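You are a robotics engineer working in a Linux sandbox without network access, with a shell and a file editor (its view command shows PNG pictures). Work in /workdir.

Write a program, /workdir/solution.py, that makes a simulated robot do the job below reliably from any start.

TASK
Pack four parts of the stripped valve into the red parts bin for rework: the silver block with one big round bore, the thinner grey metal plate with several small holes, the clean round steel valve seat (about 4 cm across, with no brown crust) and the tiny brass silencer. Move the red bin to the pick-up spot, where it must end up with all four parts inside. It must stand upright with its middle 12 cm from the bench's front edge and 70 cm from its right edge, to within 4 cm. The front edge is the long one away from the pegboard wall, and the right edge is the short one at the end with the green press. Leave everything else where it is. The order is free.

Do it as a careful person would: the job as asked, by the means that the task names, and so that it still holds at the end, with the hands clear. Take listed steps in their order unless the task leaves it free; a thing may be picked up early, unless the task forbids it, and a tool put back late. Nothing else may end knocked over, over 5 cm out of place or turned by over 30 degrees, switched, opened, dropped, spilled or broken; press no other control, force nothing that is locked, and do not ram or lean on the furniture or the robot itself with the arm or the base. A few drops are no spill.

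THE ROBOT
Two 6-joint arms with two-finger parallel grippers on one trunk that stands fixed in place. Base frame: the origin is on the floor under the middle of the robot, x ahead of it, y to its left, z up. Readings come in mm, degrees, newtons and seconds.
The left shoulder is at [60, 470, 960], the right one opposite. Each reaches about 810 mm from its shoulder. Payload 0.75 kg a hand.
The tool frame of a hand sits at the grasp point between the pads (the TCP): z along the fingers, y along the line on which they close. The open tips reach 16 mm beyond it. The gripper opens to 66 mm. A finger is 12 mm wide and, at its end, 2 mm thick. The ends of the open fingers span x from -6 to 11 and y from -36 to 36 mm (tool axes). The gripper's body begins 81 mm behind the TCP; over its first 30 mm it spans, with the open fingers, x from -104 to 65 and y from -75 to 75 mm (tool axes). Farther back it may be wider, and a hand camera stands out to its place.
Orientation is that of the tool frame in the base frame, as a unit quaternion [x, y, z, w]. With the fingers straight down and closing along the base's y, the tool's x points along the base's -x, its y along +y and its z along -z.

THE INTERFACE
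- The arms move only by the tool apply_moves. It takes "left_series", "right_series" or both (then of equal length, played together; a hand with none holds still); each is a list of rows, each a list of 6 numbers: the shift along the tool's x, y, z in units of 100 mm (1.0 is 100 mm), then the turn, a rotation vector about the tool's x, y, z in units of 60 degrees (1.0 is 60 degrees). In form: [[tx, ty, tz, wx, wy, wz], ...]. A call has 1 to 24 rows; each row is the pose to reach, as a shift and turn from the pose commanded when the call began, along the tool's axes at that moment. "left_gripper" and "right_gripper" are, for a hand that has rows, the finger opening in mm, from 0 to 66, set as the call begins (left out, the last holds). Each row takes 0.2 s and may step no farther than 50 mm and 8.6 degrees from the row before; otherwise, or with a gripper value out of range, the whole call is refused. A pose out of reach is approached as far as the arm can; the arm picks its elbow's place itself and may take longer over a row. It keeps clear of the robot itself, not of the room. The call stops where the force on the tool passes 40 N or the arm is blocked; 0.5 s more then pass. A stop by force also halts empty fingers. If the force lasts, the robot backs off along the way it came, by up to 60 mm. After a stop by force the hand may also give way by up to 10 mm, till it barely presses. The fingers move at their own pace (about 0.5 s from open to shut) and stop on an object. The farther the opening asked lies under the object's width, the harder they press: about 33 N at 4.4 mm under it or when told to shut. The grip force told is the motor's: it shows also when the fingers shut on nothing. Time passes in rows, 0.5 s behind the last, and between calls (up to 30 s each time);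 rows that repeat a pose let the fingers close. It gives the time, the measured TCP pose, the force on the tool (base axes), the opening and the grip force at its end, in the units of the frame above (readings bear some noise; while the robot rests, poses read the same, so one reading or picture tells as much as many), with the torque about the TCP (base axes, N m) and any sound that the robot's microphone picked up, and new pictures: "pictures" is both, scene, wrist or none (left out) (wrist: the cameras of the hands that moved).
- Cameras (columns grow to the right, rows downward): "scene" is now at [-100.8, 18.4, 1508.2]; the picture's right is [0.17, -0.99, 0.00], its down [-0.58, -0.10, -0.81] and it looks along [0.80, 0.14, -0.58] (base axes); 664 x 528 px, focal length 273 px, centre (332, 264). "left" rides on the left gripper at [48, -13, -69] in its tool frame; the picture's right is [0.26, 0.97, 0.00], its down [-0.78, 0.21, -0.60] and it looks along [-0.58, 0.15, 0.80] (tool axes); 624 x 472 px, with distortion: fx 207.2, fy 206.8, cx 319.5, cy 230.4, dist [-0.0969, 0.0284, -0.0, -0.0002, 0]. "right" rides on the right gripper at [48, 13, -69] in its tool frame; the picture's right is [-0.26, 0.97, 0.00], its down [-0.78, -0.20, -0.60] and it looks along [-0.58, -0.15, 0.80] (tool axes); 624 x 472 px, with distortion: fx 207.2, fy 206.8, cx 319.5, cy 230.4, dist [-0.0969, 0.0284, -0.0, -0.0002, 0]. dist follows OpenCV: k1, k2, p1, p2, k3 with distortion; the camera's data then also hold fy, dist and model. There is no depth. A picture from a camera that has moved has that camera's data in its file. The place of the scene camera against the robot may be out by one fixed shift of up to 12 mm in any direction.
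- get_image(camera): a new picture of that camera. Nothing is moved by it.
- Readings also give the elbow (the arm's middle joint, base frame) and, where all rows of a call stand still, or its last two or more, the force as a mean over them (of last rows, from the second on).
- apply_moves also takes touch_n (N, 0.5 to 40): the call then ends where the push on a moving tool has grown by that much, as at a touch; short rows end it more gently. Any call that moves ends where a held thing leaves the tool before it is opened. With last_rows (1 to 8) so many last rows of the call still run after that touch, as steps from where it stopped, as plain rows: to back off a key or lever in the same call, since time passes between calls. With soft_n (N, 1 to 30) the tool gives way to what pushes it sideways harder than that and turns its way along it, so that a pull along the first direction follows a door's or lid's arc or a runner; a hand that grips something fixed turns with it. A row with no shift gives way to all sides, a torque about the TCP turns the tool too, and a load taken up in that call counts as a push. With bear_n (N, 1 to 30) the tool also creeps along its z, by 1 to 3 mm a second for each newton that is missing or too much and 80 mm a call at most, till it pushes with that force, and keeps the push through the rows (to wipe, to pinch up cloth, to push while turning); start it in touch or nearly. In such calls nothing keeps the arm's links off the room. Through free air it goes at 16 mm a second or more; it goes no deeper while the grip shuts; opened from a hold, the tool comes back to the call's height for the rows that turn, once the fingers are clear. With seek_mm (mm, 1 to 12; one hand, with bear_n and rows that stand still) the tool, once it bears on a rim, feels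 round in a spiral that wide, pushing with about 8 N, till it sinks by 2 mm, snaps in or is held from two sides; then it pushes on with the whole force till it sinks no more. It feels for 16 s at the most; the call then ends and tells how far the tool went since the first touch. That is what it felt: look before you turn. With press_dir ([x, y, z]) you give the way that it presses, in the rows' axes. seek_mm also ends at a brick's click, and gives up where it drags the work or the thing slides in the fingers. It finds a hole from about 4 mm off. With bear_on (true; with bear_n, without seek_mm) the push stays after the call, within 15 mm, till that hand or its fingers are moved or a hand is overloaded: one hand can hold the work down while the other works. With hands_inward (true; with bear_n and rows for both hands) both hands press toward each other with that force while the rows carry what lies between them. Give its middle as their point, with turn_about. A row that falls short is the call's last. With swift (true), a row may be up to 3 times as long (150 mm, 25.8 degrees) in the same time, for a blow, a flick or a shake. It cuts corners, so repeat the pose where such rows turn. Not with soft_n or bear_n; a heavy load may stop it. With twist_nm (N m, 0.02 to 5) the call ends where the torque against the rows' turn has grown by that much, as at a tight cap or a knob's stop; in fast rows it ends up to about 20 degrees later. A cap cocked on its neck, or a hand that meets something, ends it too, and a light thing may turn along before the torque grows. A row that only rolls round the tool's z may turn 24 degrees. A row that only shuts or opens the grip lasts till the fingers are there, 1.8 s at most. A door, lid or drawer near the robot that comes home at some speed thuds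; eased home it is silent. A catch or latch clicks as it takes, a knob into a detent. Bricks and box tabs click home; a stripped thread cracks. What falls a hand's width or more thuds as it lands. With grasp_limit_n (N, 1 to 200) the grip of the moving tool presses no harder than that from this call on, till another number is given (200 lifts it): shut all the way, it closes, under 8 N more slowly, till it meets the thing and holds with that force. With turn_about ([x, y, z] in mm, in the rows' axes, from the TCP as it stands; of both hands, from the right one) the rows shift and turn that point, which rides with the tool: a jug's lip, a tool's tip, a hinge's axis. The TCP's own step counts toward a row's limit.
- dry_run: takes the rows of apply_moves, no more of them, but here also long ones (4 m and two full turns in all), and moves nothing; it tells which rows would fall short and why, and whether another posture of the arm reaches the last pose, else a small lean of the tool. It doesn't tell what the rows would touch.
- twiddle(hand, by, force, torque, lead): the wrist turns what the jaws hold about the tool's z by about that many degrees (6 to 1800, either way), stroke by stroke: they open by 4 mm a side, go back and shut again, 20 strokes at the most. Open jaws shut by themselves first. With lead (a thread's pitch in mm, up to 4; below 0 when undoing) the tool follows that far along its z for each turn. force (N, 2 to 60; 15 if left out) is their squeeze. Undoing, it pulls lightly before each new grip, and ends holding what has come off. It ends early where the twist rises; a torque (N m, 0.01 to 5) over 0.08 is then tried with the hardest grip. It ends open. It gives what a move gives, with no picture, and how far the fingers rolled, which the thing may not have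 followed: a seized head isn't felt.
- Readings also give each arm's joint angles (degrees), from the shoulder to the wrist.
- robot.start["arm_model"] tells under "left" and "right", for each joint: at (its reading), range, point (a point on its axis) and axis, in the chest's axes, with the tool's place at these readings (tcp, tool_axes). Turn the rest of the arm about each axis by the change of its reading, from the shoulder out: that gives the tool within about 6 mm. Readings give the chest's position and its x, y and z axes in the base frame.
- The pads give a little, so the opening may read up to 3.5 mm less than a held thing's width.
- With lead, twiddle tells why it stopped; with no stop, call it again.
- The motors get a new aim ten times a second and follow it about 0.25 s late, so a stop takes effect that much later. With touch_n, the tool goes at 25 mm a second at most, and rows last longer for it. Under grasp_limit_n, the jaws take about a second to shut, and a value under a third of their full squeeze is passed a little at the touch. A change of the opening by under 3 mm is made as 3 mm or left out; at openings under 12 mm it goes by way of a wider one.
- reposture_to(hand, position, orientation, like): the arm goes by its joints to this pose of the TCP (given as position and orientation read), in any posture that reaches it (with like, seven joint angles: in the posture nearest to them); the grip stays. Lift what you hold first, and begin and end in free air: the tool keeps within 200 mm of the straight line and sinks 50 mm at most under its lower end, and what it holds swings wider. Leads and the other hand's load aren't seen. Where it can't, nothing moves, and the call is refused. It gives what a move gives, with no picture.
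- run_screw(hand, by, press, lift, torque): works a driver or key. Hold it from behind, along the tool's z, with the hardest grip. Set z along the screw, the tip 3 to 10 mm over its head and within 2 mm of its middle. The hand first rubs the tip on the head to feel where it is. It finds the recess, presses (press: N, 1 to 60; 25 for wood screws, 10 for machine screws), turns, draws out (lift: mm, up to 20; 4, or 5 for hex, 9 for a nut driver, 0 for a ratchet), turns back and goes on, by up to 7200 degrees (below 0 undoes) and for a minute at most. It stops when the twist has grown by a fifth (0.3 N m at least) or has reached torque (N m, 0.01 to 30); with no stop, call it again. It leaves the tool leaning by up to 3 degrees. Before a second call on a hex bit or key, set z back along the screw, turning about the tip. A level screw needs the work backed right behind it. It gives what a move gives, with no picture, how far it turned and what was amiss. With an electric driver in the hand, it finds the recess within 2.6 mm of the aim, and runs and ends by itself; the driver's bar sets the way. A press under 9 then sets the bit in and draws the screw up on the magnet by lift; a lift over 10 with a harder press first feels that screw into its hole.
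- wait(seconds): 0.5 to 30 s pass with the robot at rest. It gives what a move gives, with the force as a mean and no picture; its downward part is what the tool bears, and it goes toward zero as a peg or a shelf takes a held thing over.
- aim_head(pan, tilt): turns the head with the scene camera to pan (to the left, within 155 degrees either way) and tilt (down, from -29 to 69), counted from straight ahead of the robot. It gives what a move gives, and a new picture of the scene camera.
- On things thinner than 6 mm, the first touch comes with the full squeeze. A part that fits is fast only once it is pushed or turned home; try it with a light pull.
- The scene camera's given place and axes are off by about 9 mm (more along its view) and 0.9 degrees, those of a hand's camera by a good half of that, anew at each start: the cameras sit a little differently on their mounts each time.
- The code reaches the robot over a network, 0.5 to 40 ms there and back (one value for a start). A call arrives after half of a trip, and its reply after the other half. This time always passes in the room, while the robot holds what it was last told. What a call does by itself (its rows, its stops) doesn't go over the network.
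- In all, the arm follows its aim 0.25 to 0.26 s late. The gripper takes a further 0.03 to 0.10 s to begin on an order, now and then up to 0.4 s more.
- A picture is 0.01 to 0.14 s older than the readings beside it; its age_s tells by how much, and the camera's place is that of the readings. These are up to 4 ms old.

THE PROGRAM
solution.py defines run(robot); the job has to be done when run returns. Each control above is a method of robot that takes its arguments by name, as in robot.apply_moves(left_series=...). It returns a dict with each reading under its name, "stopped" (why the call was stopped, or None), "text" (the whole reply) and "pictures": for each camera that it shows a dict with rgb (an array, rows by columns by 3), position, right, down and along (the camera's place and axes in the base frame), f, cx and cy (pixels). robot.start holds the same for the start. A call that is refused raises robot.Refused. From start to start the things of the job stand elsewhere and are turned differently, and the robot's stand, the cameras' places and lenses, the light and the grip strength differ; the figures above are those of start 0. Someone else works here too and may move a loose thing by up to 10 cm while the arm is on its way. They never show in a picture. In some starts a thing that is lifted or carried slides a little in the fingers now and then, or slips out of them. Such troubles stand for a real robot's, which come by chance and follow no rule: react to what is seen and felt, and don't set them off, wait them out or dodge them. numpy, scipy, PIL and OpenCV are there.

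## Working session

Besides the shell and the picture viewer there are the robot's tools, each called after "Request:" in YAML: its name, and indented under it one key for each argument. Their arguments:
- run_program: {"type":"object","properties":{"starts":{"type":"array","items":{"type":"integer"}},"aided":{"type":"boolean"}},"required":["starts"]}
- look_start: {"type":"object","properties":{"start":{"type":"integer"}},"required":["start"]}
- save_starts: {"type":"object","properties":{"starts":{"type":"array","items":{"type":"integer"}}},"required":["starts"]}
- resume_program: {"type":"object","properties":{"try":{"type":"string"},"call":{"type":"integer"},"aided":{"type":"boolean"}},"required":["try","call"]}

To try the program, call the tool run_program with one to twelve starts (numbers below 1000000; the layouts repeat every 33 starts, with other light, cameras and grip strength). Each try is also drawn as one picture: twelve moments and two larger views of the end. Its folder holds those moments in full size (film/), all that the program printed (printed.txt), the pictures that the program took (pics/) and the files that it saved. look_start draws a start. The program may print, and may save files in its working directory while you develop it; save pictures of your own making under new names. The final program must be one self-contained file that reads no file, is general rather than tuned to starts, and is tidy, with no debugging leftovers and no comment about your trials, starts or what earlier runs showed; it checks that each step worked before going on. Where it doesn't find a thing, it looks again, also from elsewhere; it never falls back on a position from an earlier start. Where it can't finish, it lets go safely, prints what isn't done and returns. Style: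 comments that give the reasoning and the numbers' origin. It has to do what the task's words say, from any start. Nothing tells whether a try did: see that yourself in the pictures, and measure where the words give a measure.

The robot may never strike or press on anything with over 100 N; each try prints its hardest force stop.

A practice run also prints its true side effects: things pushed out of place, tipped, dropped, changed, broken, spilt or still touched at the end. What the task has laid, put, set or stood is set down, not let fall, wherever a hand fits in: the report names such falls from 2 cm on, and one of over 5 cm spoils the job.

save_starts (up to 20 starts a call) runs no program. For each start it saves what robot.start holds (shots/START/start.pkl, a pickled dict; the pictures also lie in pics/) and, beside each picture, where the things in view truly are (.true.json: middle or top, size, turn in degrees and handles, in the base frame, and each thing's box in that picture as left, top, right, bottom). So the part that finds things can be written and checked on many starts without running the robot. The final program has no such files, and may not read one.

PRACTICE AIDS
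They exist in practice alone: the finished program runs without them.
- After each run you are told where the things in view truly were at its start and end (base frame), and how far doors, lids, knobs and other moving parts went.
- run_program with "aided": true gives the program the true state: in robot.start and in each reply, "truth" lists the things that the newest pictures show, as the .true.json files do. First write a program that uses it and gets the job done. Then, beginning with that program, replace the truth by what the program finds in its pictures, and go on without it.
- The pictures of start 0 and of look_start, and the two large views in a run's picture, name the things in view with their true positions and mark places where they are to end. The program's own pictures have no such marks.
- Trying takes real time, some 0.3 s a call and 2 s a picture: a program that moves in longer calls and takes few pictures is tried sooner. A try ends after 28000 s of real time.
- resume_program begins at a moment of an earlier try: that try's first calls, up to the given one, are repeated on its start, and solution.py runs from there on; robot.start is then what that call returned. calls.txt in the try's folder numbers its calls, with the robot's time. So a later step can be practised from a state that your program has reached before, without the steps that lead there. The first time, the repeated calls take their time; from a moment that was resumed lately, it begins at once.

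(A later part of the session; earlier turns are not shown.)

```bash
cd /workdir/dev; wc -l src/*.py; cat src/a_base.py src/b_view.py src/c_shape.py
```

```text
   51 src/a_base.py
   80 src/b_view.py
   71 src/c_shape.py
  221 src/d_things.py
   36 src/e_hand.py
   68 src/f_bench.py
  213 src/g_arm.py
   81 src/h_plan.py
  362 src/i_job.py
 1183 total
from collections import namedtuple
from copy import copy
from itertools import product

import cv2
import numpy as np
from scipy import ndimage, optimize
from scipy.spatial.transform import Rotation

BENCH_Z = 880.0     # the bench top over the floor, which is the base frame's z = 0
X, Y, Z = np.eye(3)


class Trouble(Exception):
    """A step did not work; the job looks afresh and takes it up again."""


def turn(rotvec):
    return Rotation.from_rotvec(np.asarray(rotvec, float), degrees=True).as_matrix()


def heading(degrees):
    return np.array([np.cos(np.radians(degrees)), np.sin(np.radians(degrees)), 0.0])


def bearing(vector):
    return np.degrees(np.arctan2(vector[1], vector[0]))


def wrap(degrees, period=360):
    return (degrees + period / 2) % period - period / 2


def apart(a, b):
    """Distance between two places as seen from above."""
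    return np.hypot(a[0] - b[0], a[1] - b[1])


def grid(*axes):
    return np.array(list(product(*axes)), float)


def placed(points, pose):
    """Points of a thing that stands at pose = (x, y, z of its underside, yaw)."""
    return np.asarray(points, float) @ turn(Z * pose[3]).T + pose[:3]


def within(points, pose):
    """The reverse of placed."""
    return (np.asarray(points, float) - pose[:3]) @ turn(Z * pose[3])


# ------------------------------------------------------------------ pictures

class View:
    """A picture, its camera, and three ways of seeing its colours.

    log: logarithms of red, green and blue, in which a step doesn't depend on the light.
    tones: brightness and greenness. Bare metal is a little greener than the lilac bench even
      where it is just as bright, and a shadow is not; times 5 that counts like a plain step.
    red: 1 on the bin's plastic, 0 on anything grey, and a half where the two mix evenly.
    """

    def __init__(self, picture):
        rgb = picture["rgb"].astype(np.float32)
        self.log = np.log(rgb + 12)
        green = cv2.GaussianBlur(self.log[..., 1] - self.log[..., ::2].mean(2), (0, 0), 0.8)
        self.tones = np.dstack([self.log.mean(2), 5 * green])
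        self.red = np.clip(((rgb[..., 0] - rgb[..., 1]) / (rgb[..., 0] + rgb[..., 1] + 25) - 0.11) / 0.12, 0, 1)
        self.warmth = np.median((self.log[..., 0] - self.log[..., 2])[self.red < 0.1])     # the colour cast
        self.place = np.array(picture["position"], float)
        self.axes = Rotation.from_matrix(np.c_[picture["right"], picture["down"], picture["along"]]).as_matrix()
        self.focal = np.array([picture["f"], picture.get("fy", picture["f"])])
        self.centre = np.array([picture["cx"], picture["cy"]]) - 0.5    # arrays count from a pixel's middle
        self.k1, self.k2 = picture.get("dist", (0, 0))[:2]

    def moved(self, shift, rotvec=(0, 0, 0)):
        """The same picture with the camera shifted and turned along its own axes."""
        other = copy(self)
        other.place, other.axes = self.place + self.axes @ shift, self.axes @ turn(rotvec)
        return other

    def tilted(self, rotation, pivot):
        """The same picture with the camera turned about a point."""
        other = copy(self)
        other.place, other.axes = pivot + rotation @ (self.place - pivot), rotation @ self.axes
        return other

    def stretch(self, xy):
        r2 = (xy ** 2).sum(-1, keepdims=True)
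        return 1 + self.k1 * r2 + self.k2 * r2 ** 2

    def project(self, points):
        seen = (np.asarray(points, float) - self.place) @ self.axes
        xy = seen[..., :2] / np.maximum(seen[..., 2:], 1e-3)
        return np.clip(xy * self.stretch(xy) * self.focal + self.centre, -1e4, 1e4)

    def on_level(self, pixels, z=BENCH_Z):
        """Where the rays through these pixels meet the height z."""
        xy = seen = (np.asarray(pixels, float) - self.centre) / self.focal
        for _ in range(8):
            xy = seen / self.stretch(xy)
        rays = np.concatenate([xy, np.ones_like(xy[..., :1])], -1) @ self.axes.T
        return self.place + rays * (z - self.place[2]) / rays[..., 2:]

    def sample(self, image, points):
        """The image at a rows x columns array of points; NaN where they are out of sight."""
        uv = self.project(points).astype(np.float32)
        return cv2.remap(image, uv[..., 0], uv[..., 1], cv2.INTER_LINEAR, borderValue=(np.nan,) * 4)

    def hide(self, points):
        """Blank out what lies behind the convex body with these corners."""
        mask = np.zeros(self.red.shape, np.uint8)
        cv2.fillConvexPoly(mask, cv2.convexHull(np.rint(self.project(points)).astype(np.int32)), 1)
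        mask = cv2.dilate(mask, np.ones((5, 5))) > 0
        self.log[mask] = self.tones[mask] = self.red[mask] = np.nan


def sheet(middle, reach, step, z):
    """A level square of points round middle; rows run along x and columns along y."""
    steps = np.arange(-reach, reach + step / 2, step)
    x, y = np.meshgrid(middle[0] + steps, middle[1] + steps, indexing="ij")
    return np.dstack([x, y, np.full_like(x, z)])


def blur(image, sigma):
    """Gaussian blur that leaves out the NaNs."""
    known = np.isfinite(image).astype(np.float32)
    weight = cv2.GaussianBlur(known, (0, 0), sigma)
    return cv2.GaussianBlur(np.nan_to_num(image), (0, 0), sigma) / np.maximum(weight, 1e-6)


# ------------------------------------------------------------------ outlines

class Shape:
    """Outlines on a thing: points, outward normals, room on the inside, and if that is darker."""

    def __init__(self, *outlines):
        self.points, self.normals, self.room, self.dark = (np.concatenate(c) for c in zip(*outlines))

    def match(self, view, poses, gap):
        """For each pose, 0..1: how plainly the picture steps across the outlines, gap mm to each side."""
        cos, sin = np.cos(np.radians(poses[:, 3:])), np.sin(np.radians(poses[:, 3:]))
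        across = np.minimum(gap, self.room)[:, None] * self.normals
        x, y, z = np.vstack([self.points + across, self.points - across]).T
        points = np.stack([cos * x - sin * y, sin * x + cos * y, z + 0 * cos], -1) + poses[:, None, :3]
        outside, inside = np.split(view.sample(view.tones, points), 2, axis=1)
        step = outside - inside
        step = np.where(self.dark, step[..., 0], np.hypot(step[..., 0], step[..., 1]))
        return np.nan_to_num(step / (np.abs(step) + 0.2)).mean(1)    # saturates, so no glint decides alone

    def best(self, view, poses, gap):
        scores = self.match(view, poses, gap)
        return poses[scores.argmax()], scores.max()

    def refine(self, view, pose, twist=1.0):
        """Climb to the best pose near by. The thing's size in the picture gives its distance."""
        ray = placed(self.points.mean(0), pose) - view.place
        pixel = np.linalg.norm(ray) / view.focal[0]
        moves = grid(*[(0, -1, 1)] * 4) @ np.array([[1, 0, 0, 0], [0, 1, 0, 0], [*ray / 35, 0], [0, 0, 0, 2 * twist]])
        for size, gap in ((1.2, 2.5), (0.6, 1.5), (0.3, 1.0), (0.1, 1.0)):
            for _ in range(6):
                before = pose
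                pose, _ = self.best(view, pose + size * moves, gap * pixel)
                if np.array_equal(pose, before):
                    break
        return pose

    def certainty(self, view, pose):
        """0..1: the edges are sharp, there is metal inside them, and the holes are dark."""
        points, normals = placed(self.points, pose), self.normals @ turn(Z * pose[3]).T
        gap = max(1.6 * np.linalg.norm(pose[:3] - view.place) / view.focal[0], 1.5)

        def step(offsets):
            return np.subtract(*view.sample(view.tones, np.array([points + offsets, points - offsets])))

        across, along = (np.linalg.norm(step(gap * way), axis=1) for way in (normals, np.cross(Z, normals)))
        sharp = (across > 2 * along + 0.06)[~self.dark]
        metal = (step(5 * normals)[:, 1] < -0.07)[~self.dark]
        holes = (step(np.minimum(2 * gap, self.room)[:, None] * normals)[:, 0] > 0.12)[self.dark]
        return (sharp.mean() + metal.mean() + holes.mean()) / 3


def outline(points, normals, room, dark):
    return points, normals, np.full(len(points), room), np.full(len(points), dark)


def circle(x, y, z, radius, count, dark):
    normals = np.array([heading(a) for a in np.arange(count) * 360 / count])
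    return outline([x, y, z] + radius * normals, normals, radius, dark)


def line(start, end, normal, count, dark):
    points = np.linspace(start, end, 2 * count + 1)[1::2]
    return outline(points, np.tile(normal, (count, 1)), np.inf, dark)


def rectangle(width, length, z, dark):
    w, l = width / 2, length / 2
    return ([line((s * w, -l, z), (s * w, l, z), s * X, 10, dark) for s in (-1, 1)]
            + [line((-w, s * l, z), (w, s * l, z), s * Y, 7, dark) for s in (-1, 1)])
```

```bash
cd /workdir/dev && cat src/d_things.py src/e_hand.py src/f_bench.py
```

```text
# ------------------------------------------------------------------ the parts

# Sizes in mm, measured in close pictures. A part's own x is the way the fingers close on it.
# look: its outlines from above; size: width, length, height;
# tips: how high over its underside the fingertips go for the grip.
Part = namedtuple("Part", "name look size tips")
PLATE = Part("plate", Shape(*rectangle(38, 61, 16, False), *[circle(x, y, 16, 2.4, 3, True) for x, y in (
    (-13, -17), (-14, 18.3), (0, -21.3), (0, 0), (-1, 23.7), (12.6, -23.4), (11, 1.5), (11.4, 20.7))]),
             (38, 61, 17), 6)
BLOCK = Part("block", Shape(*rectangle(38, 60, 29, False), circle(0, 0, 14, 9, 12, True),
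                            *[circle(x, y, 29, 3, 6, True) for x in (-12.5, 12.5) for y in (-24, 24)]),
             (38, 60, 29), 13)
SEAT = Part("seat", Shape(circle(0, 0, 24, 18, 28, False), circle(0, 0, 39, 3, 6, True)), (36, 36, 39), 12)
SILENCER = Part("silencer", None, (9, 9, 11), 0)

Sighting = namedtuple("Sighting", "pose certainty")
PLAIN = 0.78    # seen from above, the right part's certainty is about 0.95 and any other thing's under 0.75


def corners(size):
    return grid([-0.5, 0.5], [-0.5, 0.5], [0, 1]) * size


def box_gap(points, pose, size):
    """How far points stay beside or above a box (negative: inside it)."""
    local = within(points, pose)
    out = np.abs(local[..., :2]) - np.array(size[:2]) / 2
    beside = np.linalg.norm(np.maximum(out, 0), axis=-1) + np.minimum(out.max(-1), 0)
    return np.maximum(beside, local[..., 2] - size[2])


def part_gap(points, part, pose):
    """The same for a standing part."""
    if part in (BLOCK, PLATE):
        return box_gap(points, pose, part.size)
    offsets = points - pose[:3]
    return np.maximum(np.linalg.norm(offsets[..., :2], axis=-1) - part.size[0] / 2, offsets[..., 2] - part.size[2])


def peaks(image, points, window, floor):
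    """The points at the image's local maxima, strongest first."""
    image = np.nan_to_num(image)
    top = (image == ndimage.maximum_filter(image, window)) & (image > floor)
    return points[top][np.argsort(-image[top])]


def fit_part(view, part, near, reach):
    """The pose within reach of a place at which a standing part fits best."""
    yaws, twist = (np.zeros(1), 0.0) if part is SEAT else (np.arange(0, 360, 5), 1.0)
    wide, close = np.arange(-reach, reach + 1, 4), np.arange(-4, 5, 2)
    pose, _ = part.look.best(view, np.r_[near[:3], 0] + grid(wide, wide, [0], yaws[:36:3]), 4.5)
    pose, _ = part.look.best(view, pose + grid(close, close, [0], yaws), 2.5)
    pose = part.look.refine(view, pose, twist)
    return Sighting(pose, part.look.certainty(view, pose))


def coloured_share(view, part, pose):
    """Share of a part's top that isn't bare metal: a whole valve's red cap, an old seat's brown crust."""
    top = placed(sheet((0, 0), 13, 1, part.size[2] * 0.7), pose)
    r, _, b = np.moveaxis(view.sample(view.log, top), -1, 0)
    return np.mean(r - b - view.warmth > 0.45)


def metal_parts(view, middle, reach):
    """{part: Sighting} for the block, the plate and the seat within reach of a place."""
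    points = sheet(middle, reach + 20, 2, BENCH_Z + 20)
    bright, green = np.moveaxis(view.sample(view.tones, points), -1, 0)
    metal = green - bright / 2      # each part is greenish or dark over some 25 mm about its middle
    found = {}
    for spot in peaks((blur(metal, 5) - blur(metal, 15)) * np.isfinite(metal), points, 15, 0.05)[:10]:
        if apart(spot, middle) > reach + 20:
            continue
        fits = {part: fit_part(view, part, spot - 20 * Z, 16) for part in (BLOCK, PLATE, SEAT)}
        part = max(fits, key=lambda p: fits[p].certainty)
        pose, certainty = fits[part]
        if (certainty > (found[part].certainty if part in found else PLAIN) and abs(pose[2] - BENCH_Z) < 20
                and coloured_share(view, part, pose) < 0.15):
            found[part] = fits[part]
    return found


def bench_tone(view, middle):
    """Brightness and greenness of the bench round a place; most of what is there is bench."""
    tones = view.sample(view.tones, sheet(middle, 150, 5, BENCH_Z))
    return np.median(tones[tones[..., 0] >= np.nanpercentile(tones[..., 0], 40)], axis=0)


def brass_speck(view, middle, reach, level=BENCH_Z):
    """Sighting of the yellowest speck of the silencer's size that stands alone, or None.

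    The brass on the whole valves is as yellow, but it has metal round it, not bench or bin.
    """
    height = level + SILENCER.size[2] / 2 + 0.5
    points = sheet(middle, reach + 20, 1, height)
    _, g, b = np.moveaxis(view.sample(view.log, points), -1, 0)
    bench, specks = bench_tone(view, middle), []
    for spot in peaks((blur(g - b, 2) - blur(g - b, 9)) * np.isfinite(g), points, 13, 0.04)[:40]:
        near = sheet(spot, 16, 0.5, height)
        radius = np.linalg.norm(near - spot, axis=-1)
        _, g, b = np.moveaxis(view.sample(view.log, near), -1, 0)
        ring = (radius > 10) & (radius < 16) & np.isfinite(g)
        if apart(spot, middle) > reach or ring.sum() < 500 or np.isnan(g[radius < 4]).any():
            continue
        bright, green = np.moveaxis(view.sample(view.tones, near) - bench, -1, 0)
        ground = (np.abs(green) < 0.12) & (bright > -0.8) | (view.sample(view.red, near) > 0.5)
        yellow = np.nan_to_num(g - b - np.median((g - b)[ring]))
        islands, _ = ndimage.label(ndimage.binary_fill_holes(yellow > 0.4 * np.percentile(yellow[radius < 5], 85)))
        speck = islands == np.bincount(islands[radius < 3], minlength=2)[1:].argmax() + 1
        if (ground[ring].mean() > 0.75 and 25 < speck.sum() / 4 < 200 and radius[speck].max() < 15
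                and yellow[speck].mean() > 0.14):
            specks.append(Sighting(np.r_[near[speck].mean(0)[:2], level, 0], yellow[speck].mean()))
    return max(specks, key=lambda speck: speck.certainty, default=None)


def parts_in(view, middle, reach, level=BENCH_Z):
    """{part: Sighting} for all four parts."""
    speck = brass_speck(view, middle, reach, level)
    return metal_parts(view, middle, reach) | ({SILENCER: speck} if speck else {})


def clutter_gap(view, middle, known):
    """A function that tells how far points stay from unnamed things that stand round a place.

    Whatever is much darker than the bench or of another colour counts, save paper (brighter)
    and the known (pose, size) boxes. It is taken to be 50 mm high, as the whole valves are.
    """
    points = sheet(middle, 130, 2, BENCH_Z)
    bright, green = np.moveaxis(np.nan_to_num(view.sample(view.tones, points) - bench_tone(view, middle)), -1, 0)
    busy = ((bright < -0.9) | ((np.abs(green) > 0.15) & (bright < -0.1))).astype(np.uint8)
    for pose, size in known:
        seen = view.on_level(view.project(placed(corners(np.add(size, (10, 10, 3))), pose)))
        cv2.fillConvexPoly(busy, cv2.convexHull(((seen - points[0, 0])[:, 1::-1] / 2).astype(np.int32)), 0)
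    busy = cv2.morphologyEx(busy, cv2.MORPH_OPEN, np.ones((3, 3)))
    busy[0, 0] = 1      # a distance needs something to be measured from
    gap = 2 * (ndimage.distance_transform_edt(1 - busy) - ndimage.distance_transform_edt(busy))

    def gap_of(places):
        cells = ((places - points[0, 0])[:, :2] / 2).T
        return np.maximum(ndimage.map_coordinates(gap, cells, order=1, cval=99), places[:, 2] - BENCH_Z - 50)

    return gap_of


# ------------------------------------------------------------------ the bin

# The bin's outside, from fits of its silhouette: 80 mm high and a little wider at the top.
# Its own y runs along its length; the low front wall with the white label is at -y.
RIM, LIP, FLOOR = 80.0, 42.0, 4.0
BIN_SIZE = (125, 170, RIM)
BIN_SIDE = np.array([[56.2, -77.4, 0], [56.2, 82.4, 0], [60.5, 83.6, RIM], [60.5, -82.2, RIM], [58.5, -82.2, LIP]])
BIN_FACES = [BIN_SIDE, BIN_SIDE * [-1, 1, 1]] + [np.vstack([BIN_SIDE[edge], BIN_SIDE[edge[::-1]] * [-1, 1, 1]])
                                                 for edge in ([0, 1], [1, 2], [4, 0])]
BIN_LABEL = np.array([[45, -78, 6], [45, -81.5, 36], [-45, -81.5, 36], [-45, -78, 6]])


def wall_gap(points):
    """How far points in the bin's own frame stay inside or above its walls."""
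    x, y, z = np.moveaxis(points, -1, 0)
    back = np.where(z > 60, 70, 78)     # a stacking ledge juts in high on the back wall
    return np.minimum(np.maximum(np.minimum(55 + 0.04 * z - np.abs(x), back - y), z - RIM),
                      np.maximum(y + 76 + 0.1 * z, z - LIP))


def bin_patch(eye, pose, points, tilt=np.eye(3), pivot=0):
    """Which of a sheet of points on the bench look red from eye, if the bin stands at pose."""
    step = points[1, 0, 0] - points[0, 0, 0]
    patch = np.zeros(points.shape[:2], np.uint8)
    label = [(BIN_LABEL, 0)] if within(eye, pose)[1] < -95 else []
    for face, red in [(face, 1) for face in BIN_FACES] + label:
        rays = (placed(face, pose) - pivot) @ tilt + pivot - eye
        cells = (eye + rays * (BENCH_Z - eye[2]) / np.minimum(rays[:, 2:], -5) - points[0, 0]) / step
        cv2.fillPoly(patch, [np.rint(cells[:, 1::-1] * 16).astype(np.int32)], red, shift=4)
    return patch.astype(np.float32)


BinFit = namedtuple("BinFit", "pose misfit tilt")


def fit_bin(view, pose, pivot=None):
    """Gauss-Newton on the blurred difference between the bin's patch and the red that is seen.

    A hand is tilted by some degrees against its reading. The bin is big enough to show that,
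    so with a pivot (the TCP) the hand's true tilt and the bin's height are fitted too.
    """
    points = sheet(view.on_level(view.project(pose[:3] + Z * RIM / 2)), 240, 1, BENCH_Z)
    seen = view.sample(view.red, points)

    def patch(x):
        return bin_patch(view.place, x[:4], points, turn([x[4], x[5], 0]), 0 if pivot is None else pivot)

    def difference(x, sigma):
        return cv2.GaussianBlur(np.nan_to_num(patch(x) - seen), (0, 0), sigma)[::3, ::3].ravel()

    x, read = np.r_[pose, 0, 0], np.r_[pose[:2], BENCH_Z, pose[3], 0, 0]
    pull = np.diag([0, 0, 0.02, 0, 0.1, 0.1]) * (1e6 if pivot is None else 1)    # toward the read values
    for sigma in (6, 6, 4, 3, 2, 2, 1.5, 1.5):
        slopes = np.array([(difference(x + d, sigma) - difference(x - d, sigma)) / (2 * d.sum())
                           for d in np.diag([1.5, 1.5, 2, 1, 0.7, 0.7])], float)
        x = x - np.linalg.solve(slopes @ slopes.T + pull + 1e-3 * np.eye(6),
                                slopes @ difference(x, sigma) + pull @ (x - read))
    border = (cv2.morphologyEx(patch(x), cv2.MORPH_GRADIENT, np.ones((21, 21))) > 0) & np.isfinite(seen)
    misfit = np.abs(patch(x) - seen)[border].mean() if border.sum() > 6000 else 1.0
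    return BinFit(x[:4], misfit, turn([x[4], x[5], 0]))


def find_bin(view, middle, reach, pivot=None):
    """Fit the bin to the largest red patch within reach of a place; None if it doesn't fit."""
    points = sheet(middle, reach + 200, 4, BENCH_Z)
    votes = np.nan_to_num(2 * view.sample(view.red, points) - 1)
    spot = points.reshape(-1, 3)[cv2.GaussianBlur(np.maximum(votes, 0), (0, 0), 12).argmax()]
    spot = view.on_level(view.project(spot), BENCH_Z + RIM / 2) - Z * RIM / 2
    trials = []
    for yaw in range(0, 360, 15):
        patch = bin_patch(view.place, np.r_[spot, yaw], sheet(spot, 240, 4, BENCH_Z))
        cover = cv2.filter2D(votes, -1, patch, borderType=cv2.BORDER_CONSTANT)
        trials.append((cover.max(), np.r_[points.reshape(-1, 3)[cover.argmax()], yaw]))
    rough = max(trials, key=lambda trial: trial[0])[1]
    best = min((fit_bin(view, rough + [0, 0, 0, yaw], pivot) for yaw in (0, 90, 180, 270)), key=lambda f: f.misfit)
    return best if best.misfit < 0.2 else None


# ------------------------------------------------------------------ the hand

TIP = 16.0      # the fingertips lie this far beyond the TCP
PAD_X = 2.0     # and their middle this far along the tool's x
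CLEAR_Z = BENCH_Z + 150     # with the TCP this high, hand and load pass over the bin and the valves


def hand_points(opening):
    """Points round the hand, in the tool frame.

    Each finger widens like a pyramid from its 12 x 2 mm tip (measured in pictures);
    then come the camera and the gripper's body, as the robot's data give them.
    """
    fingers = [[x, side * (opening / 2 + y), TIP - h] for side in (-1, 1) for h in np.arange(0, 72, 5.9)
               for x in np.linspace(-3.5 - 0.32 * h, 8 + 0.45 * h, 5) for y in (0, 2 + 0.46 * h)]
    body = grid(np.linspace(-104, 65, 9), np.linspace(-75, 75, 8), [-81])
    return np.vstack([fingers, grid([40, 66], [-22, 0, 22], [-63]), body])


def finger_outline(side, opening):
    """Corners of a finger as its own camera sees it: far edge, tip, near edge, then the root."""
    points = np.array([[-10.8, 2.5, -25], [-2.3, 0, 0], [7.3, 0, 0], [7.3, 1.6, 0], [11.7, 10.2, -20],
                       [14, 30, -50], [5, 90, -90], [-25, 5, -70], [-25, 5, -110]])
    return (points + [0, opening / 2, TIP]) * [1, side, 1]


def fingertip_shape(opening, eye):
    """The three edges of each fingertip that stand dark against the bench."""
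    edges = []
    for side in (-1, 1):
        for start, end in finger_outline(side, opening)[[[0, 1], [1, 2], [3, 4]]]:
            normal = side * np.cross(end - start, start - eye)
            edges.append(line(start, end, normal / np.linalg.norm(normal), 10, True))
    return Shape(*edges)


# ------------------------------------------------------------------ the bench

def find_edge(view, start, end, inward, nearest, farthest, contrast, swing, gap=4):
    """The strongest straight step up in brightness, nearest..farthest mm inward of a line.

    Its ends may swing by so many mm. Gives its ends, and its pixels to a fraction of a pixel.
    """
    offsets = np.arange(nearest - swing - gap, farthest + swing + gap + 1.0)
    points = np.linspace(start, end, 70)[:, None] + offsets[:, None] * inward
    grey = view.sample(view.tones, points)[..., 0]
    votes = np.tanh(np.nan_to_num(np.roll(grey, -gap, 1) - np.roll(grey, gap, 1)) / contrast)
    slants = np.rint(np.outer(np.arange(-swing, swing + 1), np.linspace(-1, 1, 70))).astype(int)
    lines = slants[:, None] + np.arange(swing + gap, len(offsets) - swing - gap)[:, None]
    lines = lines.reshape(-1, 70)
    columns = lines[votes[np.arange(70), lines].sum(1).argmax()]
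    found = []
    for row, column in enumerate(columns):
        rise = np.diff(grey[row, column - gap:column + gap + 1])
        if rise.sum() > contrast / 2:
            middles = points[row, column - gap:column + gap] + inward / 2
            found.append(np.average(middles, axis=0, weights=np.maximum(rise, 0) ** 2))
    return points[0, columns[0]], points[-1, columns[-1]], view.project(np.reshape(found, (-1, 3)))


class Bench:
    """The bench's front and right edges, and the head camera's true seat on its mount.

    That camera is off by about a degree, which is 40 mm at the far right edge. But the edges
    must come out in the same place however the head is turned, and that tells the error.
    """

    def __init__(self, front_views, corner_views):
        lower, upper, right = [], [], []
        for view in corner_views + front_views:
            # From the floor inward come the top's front face, then the still brighter top itself.
            start, end, pixels = find_edge(view, (0, 550, BENCH_Z), (0, -850, BENCH_Z), X, 100, 430, 0.3, 60)
            lower.append((view, pixels))
            start, end, pixels = find_edge(view, start, end, X, 10, 40, 0.06, 6)
            upper.append((view, pixels))
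            if view in corner_views:
                right.append((view, find_edge(view, end + 5 * X, end + 450 * X, Y, -450, 100, 0.2, 25, 8)[2]))

        def spans(x, edge, z, direction):
            return np.concatenate([v.moved(x[:3], x[3:6]).on_level(pixels, z) @ direction for v, pixels in edge])

        def errors(x):
            front, side, yaw, thickness = x[6:]
            return np.concatenate([spans(x, lower, BENCH_Z - thickness, heading(yaw)) - front,
                                   spans(x, upper, BENCH_Z, heading(yaw)) - front,
                                   (spans(x, right, BENCH_Z, heading(yaw + 90)) - side) / 2, x[:3] / 9])

        if min(sum(len(pixels) for _, pixels in edge) for edge in (upper, right)) < 40:
            raise Trouble("the bench's edges are not in sight")
        x = np.zeros(6)
        x = np.r_[x, np.median(spans(x, upper, BENCH_Z, X)), np.median(spans(x, right, BENCH_Z, Y)), 0, 35]
        x = optimize.least_squares(errors, x, loss="cauchy", f_scale=0.7).x
        self.mount = x[:3], x[3:6]
        self.corner = np.r_[turn(Z * x[8])[:2, :2] @ x[6:8], BENCH_Z, x[8]]
        self.goal = self.at(120, 700)       # the pick-up spot, as the task gives it

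    def at(self, from_front, from_right):
        return placed([from_front, from_right, 0], self.corner)

    def measure(self, points):
        """Distances from the front edge and from the right edge."""
        return within(points, self.corner)[..., :2]
```

```bash
cd /workdir/dev && cat src/g_arm.py src/h_plan.py
```

```text
# ------------------------------------------------------------------ the arms

def attitude(yaw, lean=(0, 0, 0)):
    """Tool axes with the fingers down and the camera looking toward yaw, then turned by lean."""
    return turn(lean) @ turn(Z * yaw) @ np.diag([-1.0, 1, -1])


def yaw_and_lean(axes):
    """The reverse of attitude."""
    hinge = np.cross(-Z, axes[:, 2])
    lean = hinge * np.degrees(np.arccos(min(-axes[2, 2], 1))) / max(np.linalg.norm(hinge), 1e-9)
    return bearing(turn(-lean) @ -axes[:, 0]), lean


def toward(direction, degrees):
    """The lean that swings the fingertips toward a bearing."""
    return degrees * heading(direction - 90)


class Link:
    """The robot with its newest readings."""

    def __init__(self, robot):
        self.robot, self.readings = robot, dict(robot.start)

    def call(self, control, **arguments):
        try:
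            reply = getattr(self.robot, control)(**arguments)
        except self.robot.Refused as refusal:
            raise Trouble(f"{control} was refused: {refusal}")
        self.readings.update(reply)
        return reply


class Arm:
    # Lengths from robot.start["arm_model"]: the upper arm runs 300 mm up and 60 mm forward.
    UPPER, CRANK, FOREARM, HAND = np.hypot(300, 60), np.degrees(np.arctan2(60, 300)), 300.0, 199.7
    EASY_SPAN, FULL_SPAN = 586.0, 600.0     # shoulder to wrist; 606 mm is the arm stretched out
    # Friction leaves each joint up to this many degrees behind its command (measured by moving
    # to and fro), which is some 10 mm at the TCP. Commands are given that much ahead.
    SLACK = np.array([0.17, 0.9, 0.5, 0.1, 0.3, 0.2])

    def __init__(self, link, side):
        self.link, self.side = link, side
        self.shoulder = np.array([60.0, 470.0 if side == "left" else -470.0, 960.0])
        self.lead = np.zeros(6)         # how far each joint's command is thought to be ahead, within SLACK
        self.camera_shift, self.camera_fit = np.zeros(3), 0.5
        self.load = None                # corners of a held part in the tool frame

    def reading(self, name):
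        return self.link.readings[f"{self.side}_{name}"]

    @property
    def place(self):
        return np.array(self.reading("position"), float)

    @property
    def axes(self):
        return Rotation.from_quat(self.reading("orientation")).as_matrix()

    @property
    def opening(self):
        return self.reading("grip_width")

    def forward(self, joints):
        swing, shoulder, elbow = joints[:3]
        upper = turn(Z * swing) @ turn(Y * (shoulder + self.CRANK))
        fore = turn(Z * swing) @ turn(Y * (shoulder + elbow))
        axes = fore @ Rotation.from_euler("ZYZ", joints[3:], degrees=True).as_matrix()
        return self.shoulder + self.UPPER * upper[:, 2] + self.FOREARM * fore[:, 2] + self.HAND * axes[:, 2], axes

    def wrist(self, place, axes):
        return place - self.HAND * axes[:, 2] - self.shoulder

    def inverse(self, place, axes):
        wrist = self.wrist(place, axes)
        a, b, span = self.UPPER, self.FOREARM, min(np.linalg.norm(wrist), 605)
        slant = np.degrees(np.arctan2(np.hypot(*wrist[:2]), wrist[2]))
        shoulder = slant - np.degrees(np.arccos((a * a + span * span - b * b) / (2 * a * span))) - self.CRANK
        elbow = 180 - np.degrees(np.arccos((a * a + b * b - span * span) / (2 * a * b))) + self.CRANK
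        fore = turn(Z * bearing(wrist)) @ turn(Y * (shoulder + elbow))
        return np.r_[bearing(wrist), shoulder, elbow, Rotation.from_matrix(fore.T @ axes).as_euler("ZYZ", True)]

    def reaches(self, place, axes):
        """Within reach with some to spare, clear of the wrist's stops (175 degrees) and of its dead point."""
        if not 200 < np.linalg.norm(self.wrist(place, axes)) < self.EASY_SPAN:
            return False
        pitch, roll = self.inverse(place, axes)[4:]
        return 15 < pitch < 120 and abs(roll) < 165

    def outward(self, place):
        return bearing(place[:3] - self.shoulder)

    def drawn_in(self, place, axes):
        """The place, or where that is out of reach the nearest at its height."""
        wrist = self.wrist(place, axes)
        excess = np.hypot(*wrist[:2]) - np.sqrt(self.FULL_SPAN ** 2 - wrist[2] ** 2)
        return place - max(excess, 0) * heading(bearing(wrist))

    def commands(self, place, axes, stride):
        """Joint commands along a straight line, with the friction made up for."""
        here, ends = self.place, []
        for p, a in ((here, self.axes), (place, axes)):
            yaw, lean = yaw_and_lean(a)
            ends.append(np.r_[p, self.outward(p) + wrap(yaw - self.outward(p)), lean])   # never past the roll's stop
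        change = ends[1] - ends[0]
        count = int(max(np.linalg.norm(change[:3]) / stride, np.linalg.norm(change[3:]) / 7)) + 1
        joints, lead = self.inverse(here, self.axes), self.lead
        commands = [joints + lead]
        for point in np.linspace(*ends, count + 1)[1:]:
            a = attitude(point[3], point[4:])
            before, joints = joints, self.inverse(self.drawn_in(point[:3], a), a)
            lead = np.clip(lead + 15 * (joints - before), -self.SLACK, self.SLACK)
            # A row may step 50 mm and 8.6 degrees at the most.
            (p0, a0), (p1, a1) = self.forward(commands[-1]), self.forward(joints + lead)
            angle = np.degrees(Rotation.from_matrix(a0.T @ a1).magnitude())
            rows = int(max(np.linalg.norm(p1 - p0) / (1.15 * stride), angle / 8)) + 1
            commands += list(np.linspace(commands[-1], joints + lead, rows + 1)[1:])
        return commands + commands[-1:]

    def follow(self, commands, **options):
        """Send joint commands as rows, 24 to a call; gives why the arm stopped short, or None."""
        for first in range(1, len(commands), 24):
            origin, frame = self.forward(commands[first - 1])
            rows = [np.r_[(place - origin) @ frame / 100, Rotation.from_matrix(frame.T @ axes).as_rotvec(True) / 60]
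                    for place, axes in map(self.forward, commands[first:first + 24])]
            stopped = self.link.call("apply_moves", pictures="none", **options,
                                     **{f"{self.side}_series": np.array(rows).tolist()})["stopped"]
            if stopped:
                self.lead = np.zeros(6)     # a stop sets the command back to where the tool is
                return stopped
        self.lead = np.clip(commands[-1] - self.inverse(self.place, self.axes), -self.SLACK, self.SLACK)

    def move(self, place, axes=None, to_within=8.0, stride=35):
        """Go straight to a pose, and close in on it up to three more times."""
        axes = self.axes if axes is None else axes
        place = self.drawn_in(np.asarray(place, float), axes)
        for _ in range(4):
            stopped = self.follow(self.commands(place, axes, stride))
            if stopped:
                raise Trouble(stopped)
            if np.linalg.norm(self.place - place) < to_within:
                break

    def travel(self, place, axes, height, to_within=8.0):
        """Up to a height at which nothing is in the way, across, and down."""
        if apart(place, self.place) > 30 or np.abs(axes - self.axes).max() > 0.15:
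            if self.place[2] < height - 10:
                self.move(np.r_[self.place[:2], height], to_within=15)
            if place[2] < height - 10:
                self.move(np.r_[place[:2], height], axes, to_within=15)
        self.move(place, axes, to_within)

    def touch(self, place, axes, early=6.0, beyond=14.0):
        """Creep on to place and a little beyond; gives how far short of it something was met.

        The force reading jumps by some newtons with the joints' friction, so 8 N is the least
        that means a touch, and a stop that comes early counts only if a second try ends there too.
        """
        way = (place - self.place) / np.linalg.norm(place - self.place)
        for _ in range(4):
            before = self.place
            stopped = self.follow(self.commands(place + beyond * way, axes, 5), touch_n=8)
            short = (place - self.place) @ way
            if stopped and "as much as was asked" not in stopped:
                raise Trouble(stopped)
            if short < early or (self.place - before) @ way < 1.5:
                break
        return short

    def grip(self, opening):
        self.link.call("apply_moves", pictures="none", **{f"{self.side}_series": [[0] * 6] * 3,
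                                                          f"{self.side}_gripper": float(min(opening, 66))})
        return self.opening

    def park(self):
        """Out to the arm's own side, 270 mm over the bench and out of the head's view."""
        out = np.sign(self.shoulder[1])
        self.travel(np.array([200, 680 * out, 1150.0]), attitude(50 * out), CLEAR_Z, to_within=30)

    def viewpoint(self, target, distance):
        """The pose that has target straight beyond the fingers, leaning no more than the reach asks."""
        for degrees in range(0, 61, 4):
            axes = attitude(self.outward(target), toward(self.outward(target), degrees))
            place = target[:3] - distance * axes[:, 2]
            if np.linalg.norm(self.wrist(place, axes)) < self.EASY_SPAN:
                break
        return np.r_[place[:2], max(place[2], CLEAR_Z)], axes

    def look(self):
        """A view from the camera's true place, with the fingers and their load blanked out."""
        view = View(self.link.call("get_image", camera=self.side)["pictures"][self.side])
        if self.opening > 60 and self.camera_fit < 0.8:
            self.calibrate(view.moved(np.zeros(3)))
        view = view.moved(self.camera_shift)
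        for body in [finger_outline(side, self.opening) for side in (-1, 1)] + [self.load] * (self.load is not None):
            view.hide(body @ self.axes.T + self.place)
        return view

    def calibrate(self, view):
        """Place the camera so that the fingertips lie where it shows them; the plainest view counts.

        Its given place is off by up to 15 mm. After this, a thing's offset from the fingertips
        comes out right however far the hand itself is from its reading.
        """
        view.place, view.axes = (view.place - self.place) @ self.axes, self.axes.T @ view.axes
        tips, span = fingertip_shape(self.opening, view.place), np.arange(-18, 19, 2)
        pose = tips.refine(view, tips.best(view, grid(span, span, span, [0]), 2)[0], twist=0)
        fit = tips.match(view, pose[None], 0.7)[0]
        if fit > self.camera_fit:
            self.camera_shift, self.camera_fit = -pose[:3] @ view.axes, fit


# ------------------------------------------------------------------ planning

Grip = namedtuple("Grip", "axes opening anchor")    # anchor: the middle of the part's underside, in the tool frame


def anchor_for(part, axes, opening):
    """Where a standing part must be in the tool frame for the lowest fingertip to be at part.tips."""
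    corner = (grid([PAD_X - 5, PAD_X + 5], [-opening / 2, opening / 2], [TIP]) @ axes.T)[:, 2].min()
    pad = np.array([PAD_X, 0, TIP - min(5, part.size[2] / 3)])     # the spot that the part's axis goes through
    return pad - axes[2] * ((axes @ pad)[2] - corner + part.tips)


def plan_grip(arm, part, pose, gap_of):
    """The reachable grip that keeps farthest from other things, with as little lean as will do."""
    opening = part.size[0] + (15 if part is SILENCER else 18)
    hand, options = hand_points(opening), []
    for yaw in pose[3] + (np.arange(0, 360, 15) if part in (SEAT, SILENCER) else np.array([-90, 90])):
        # Leaning across the fingers would tip a big part in the grip, so it gets little of that.
        for ahead, across in product(range(-30, 31, 6), (0, -8, 8, -16, 16) if part is SILENCER else (0, -6, 6)):
            axes = attitude(yaw, toward(yaw, ahead) + toward(yaw + 90, across))
            anchor = anchor_for(part, axes, opening)
            place = pose[:3] - axes @ anchor
            if arm.reaches(place, axes):
                gap = min(gap_of(hand @ axes.T + place).min(), 10)
                cost = 0.15 * abs(ahead) + 0.4 * abs(across) + 0.01 * abs(wrap(yaw - arm.outward(pose)))
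                options.append((gap - cost - 3 * (part is not SILENCER and ahead != 0), gap, Grip(axes, opening, anchor)))
    if not options:
        raise Trouble(f"the {part.name} is out of reach")
    _, gap, grip = max(options, key=lambda option: option[0])
    if gap < -6:
        raise Trouble(f"there is no room for the fingers round the {part.name}")
    return grip


# The floor (111 x 156 mm) takes the big parts in three rows, with the silencer beside the block;
# of all layouts tried against the hand's shape this leaves the widest gaps, about 5 mm.
LAYOUT = {PLATE: (0, -43), BLOCK: (-17, 1), SEAT: (0, 44), SILENCER: (29, 1)}


def plan_packing(arm, part, anchor, bin_pose, packed):
    """Pose in the bin's frame for a held part, and the tool's axes in that frame.

    It keeps to the layout unless the reach or the parts that are already in call for a shift.
    """
    hand = hand_points(part.size[0] + 5) - anchor
    if part in (SEAT, SILENCER):
        body = np.array([heading(a) * part.size[0] / 2 + 3 * Z for a in range(0, 360, 20)])
    else:
        body = grid(np.linspace(-0.5, 0.5, 7) * part.size[0], np.linspace(-0.5, 0.5, 9) * part.size[1], [3])
    spots = grid(np.arange(-42, 43, 3), np.arange(-60, 61, 2), [FLOOR])
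    options = []
    for yaw, lean in product((0, 90, 180, 270), (0, 8, 16) if part is SILENCER else (0,)):
        axes = attitude(yaw, toward(yaw, lean))
        hand_at, body_at = spots[:, None] + hand @ axes.T, spots[:, None] + placed(body, [0, 0, 0, yaw + 90])
        # A finger that brushes a wall only nudges the light bin, so that gap counts as 4 mm more.
        gaps = [wall_gap(hand_at).min(1) + 4, wall_gap(body_at).min(1)]
        for other, pose in packed.items():
            gaps += [part_gap(hand_at, other, pose).min(1) + 3, part_gap(body_at, other, pose).min(1)]
        worth = np.minimum(np.min(gaps, axis=0), 6) - 0.1 * lean - 0.3 * np.linalg.norm(spots[:, :2] - LAYOUT[part], axis=1) ** 0.7
        true_axes = turn(Z * bin_pose[3]) @ axes
        for i in np.argsort(-worth)[:40]:
            over_rim = placed(spots[i] + Z * RIM, bin_pose) - true_axes @ anchor
            if arm.reaches(over_rim, true_axes):
                twist = abs(wrap(yaw + bin_pose[3] - arm.outward(bin_pose)))
                options.append((worth[i] - 0.003 * twist, np.r_[spots[i], yaw + 90], axes))
                break
    if not options:
        raise Trouble("the bin is out of reach")
    return max(options, key=lambda option: option[0])[1:]


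def wall_pinches(arm, pose):
    """(cost, TCP, axes) of the reachable ways to pinch a side wall, 22 mm down from its rim."""
    for side, along, flip, lean in product((-1, 1), (0, -25, 25), (-90, 90), range(-24, 25, 8)):
        yaw = pose[3] + flip
        axes = attitude(yaw, toward(yaw, lean) + toward(pose[3], -3 * side))     # the wall slopes by 3 degrees
        place = placed([58 * side, along, RIM - 22], pose) - axes @ [PAD_X, 0, TIP]
        if arm.reaches(place + 25 * Z, axes):
            yield 0.2 * abs(lean) + 0.15 * abs(along) + 0.02 * abs(wrap(yaw - arm.outward(place))), place, axes
```

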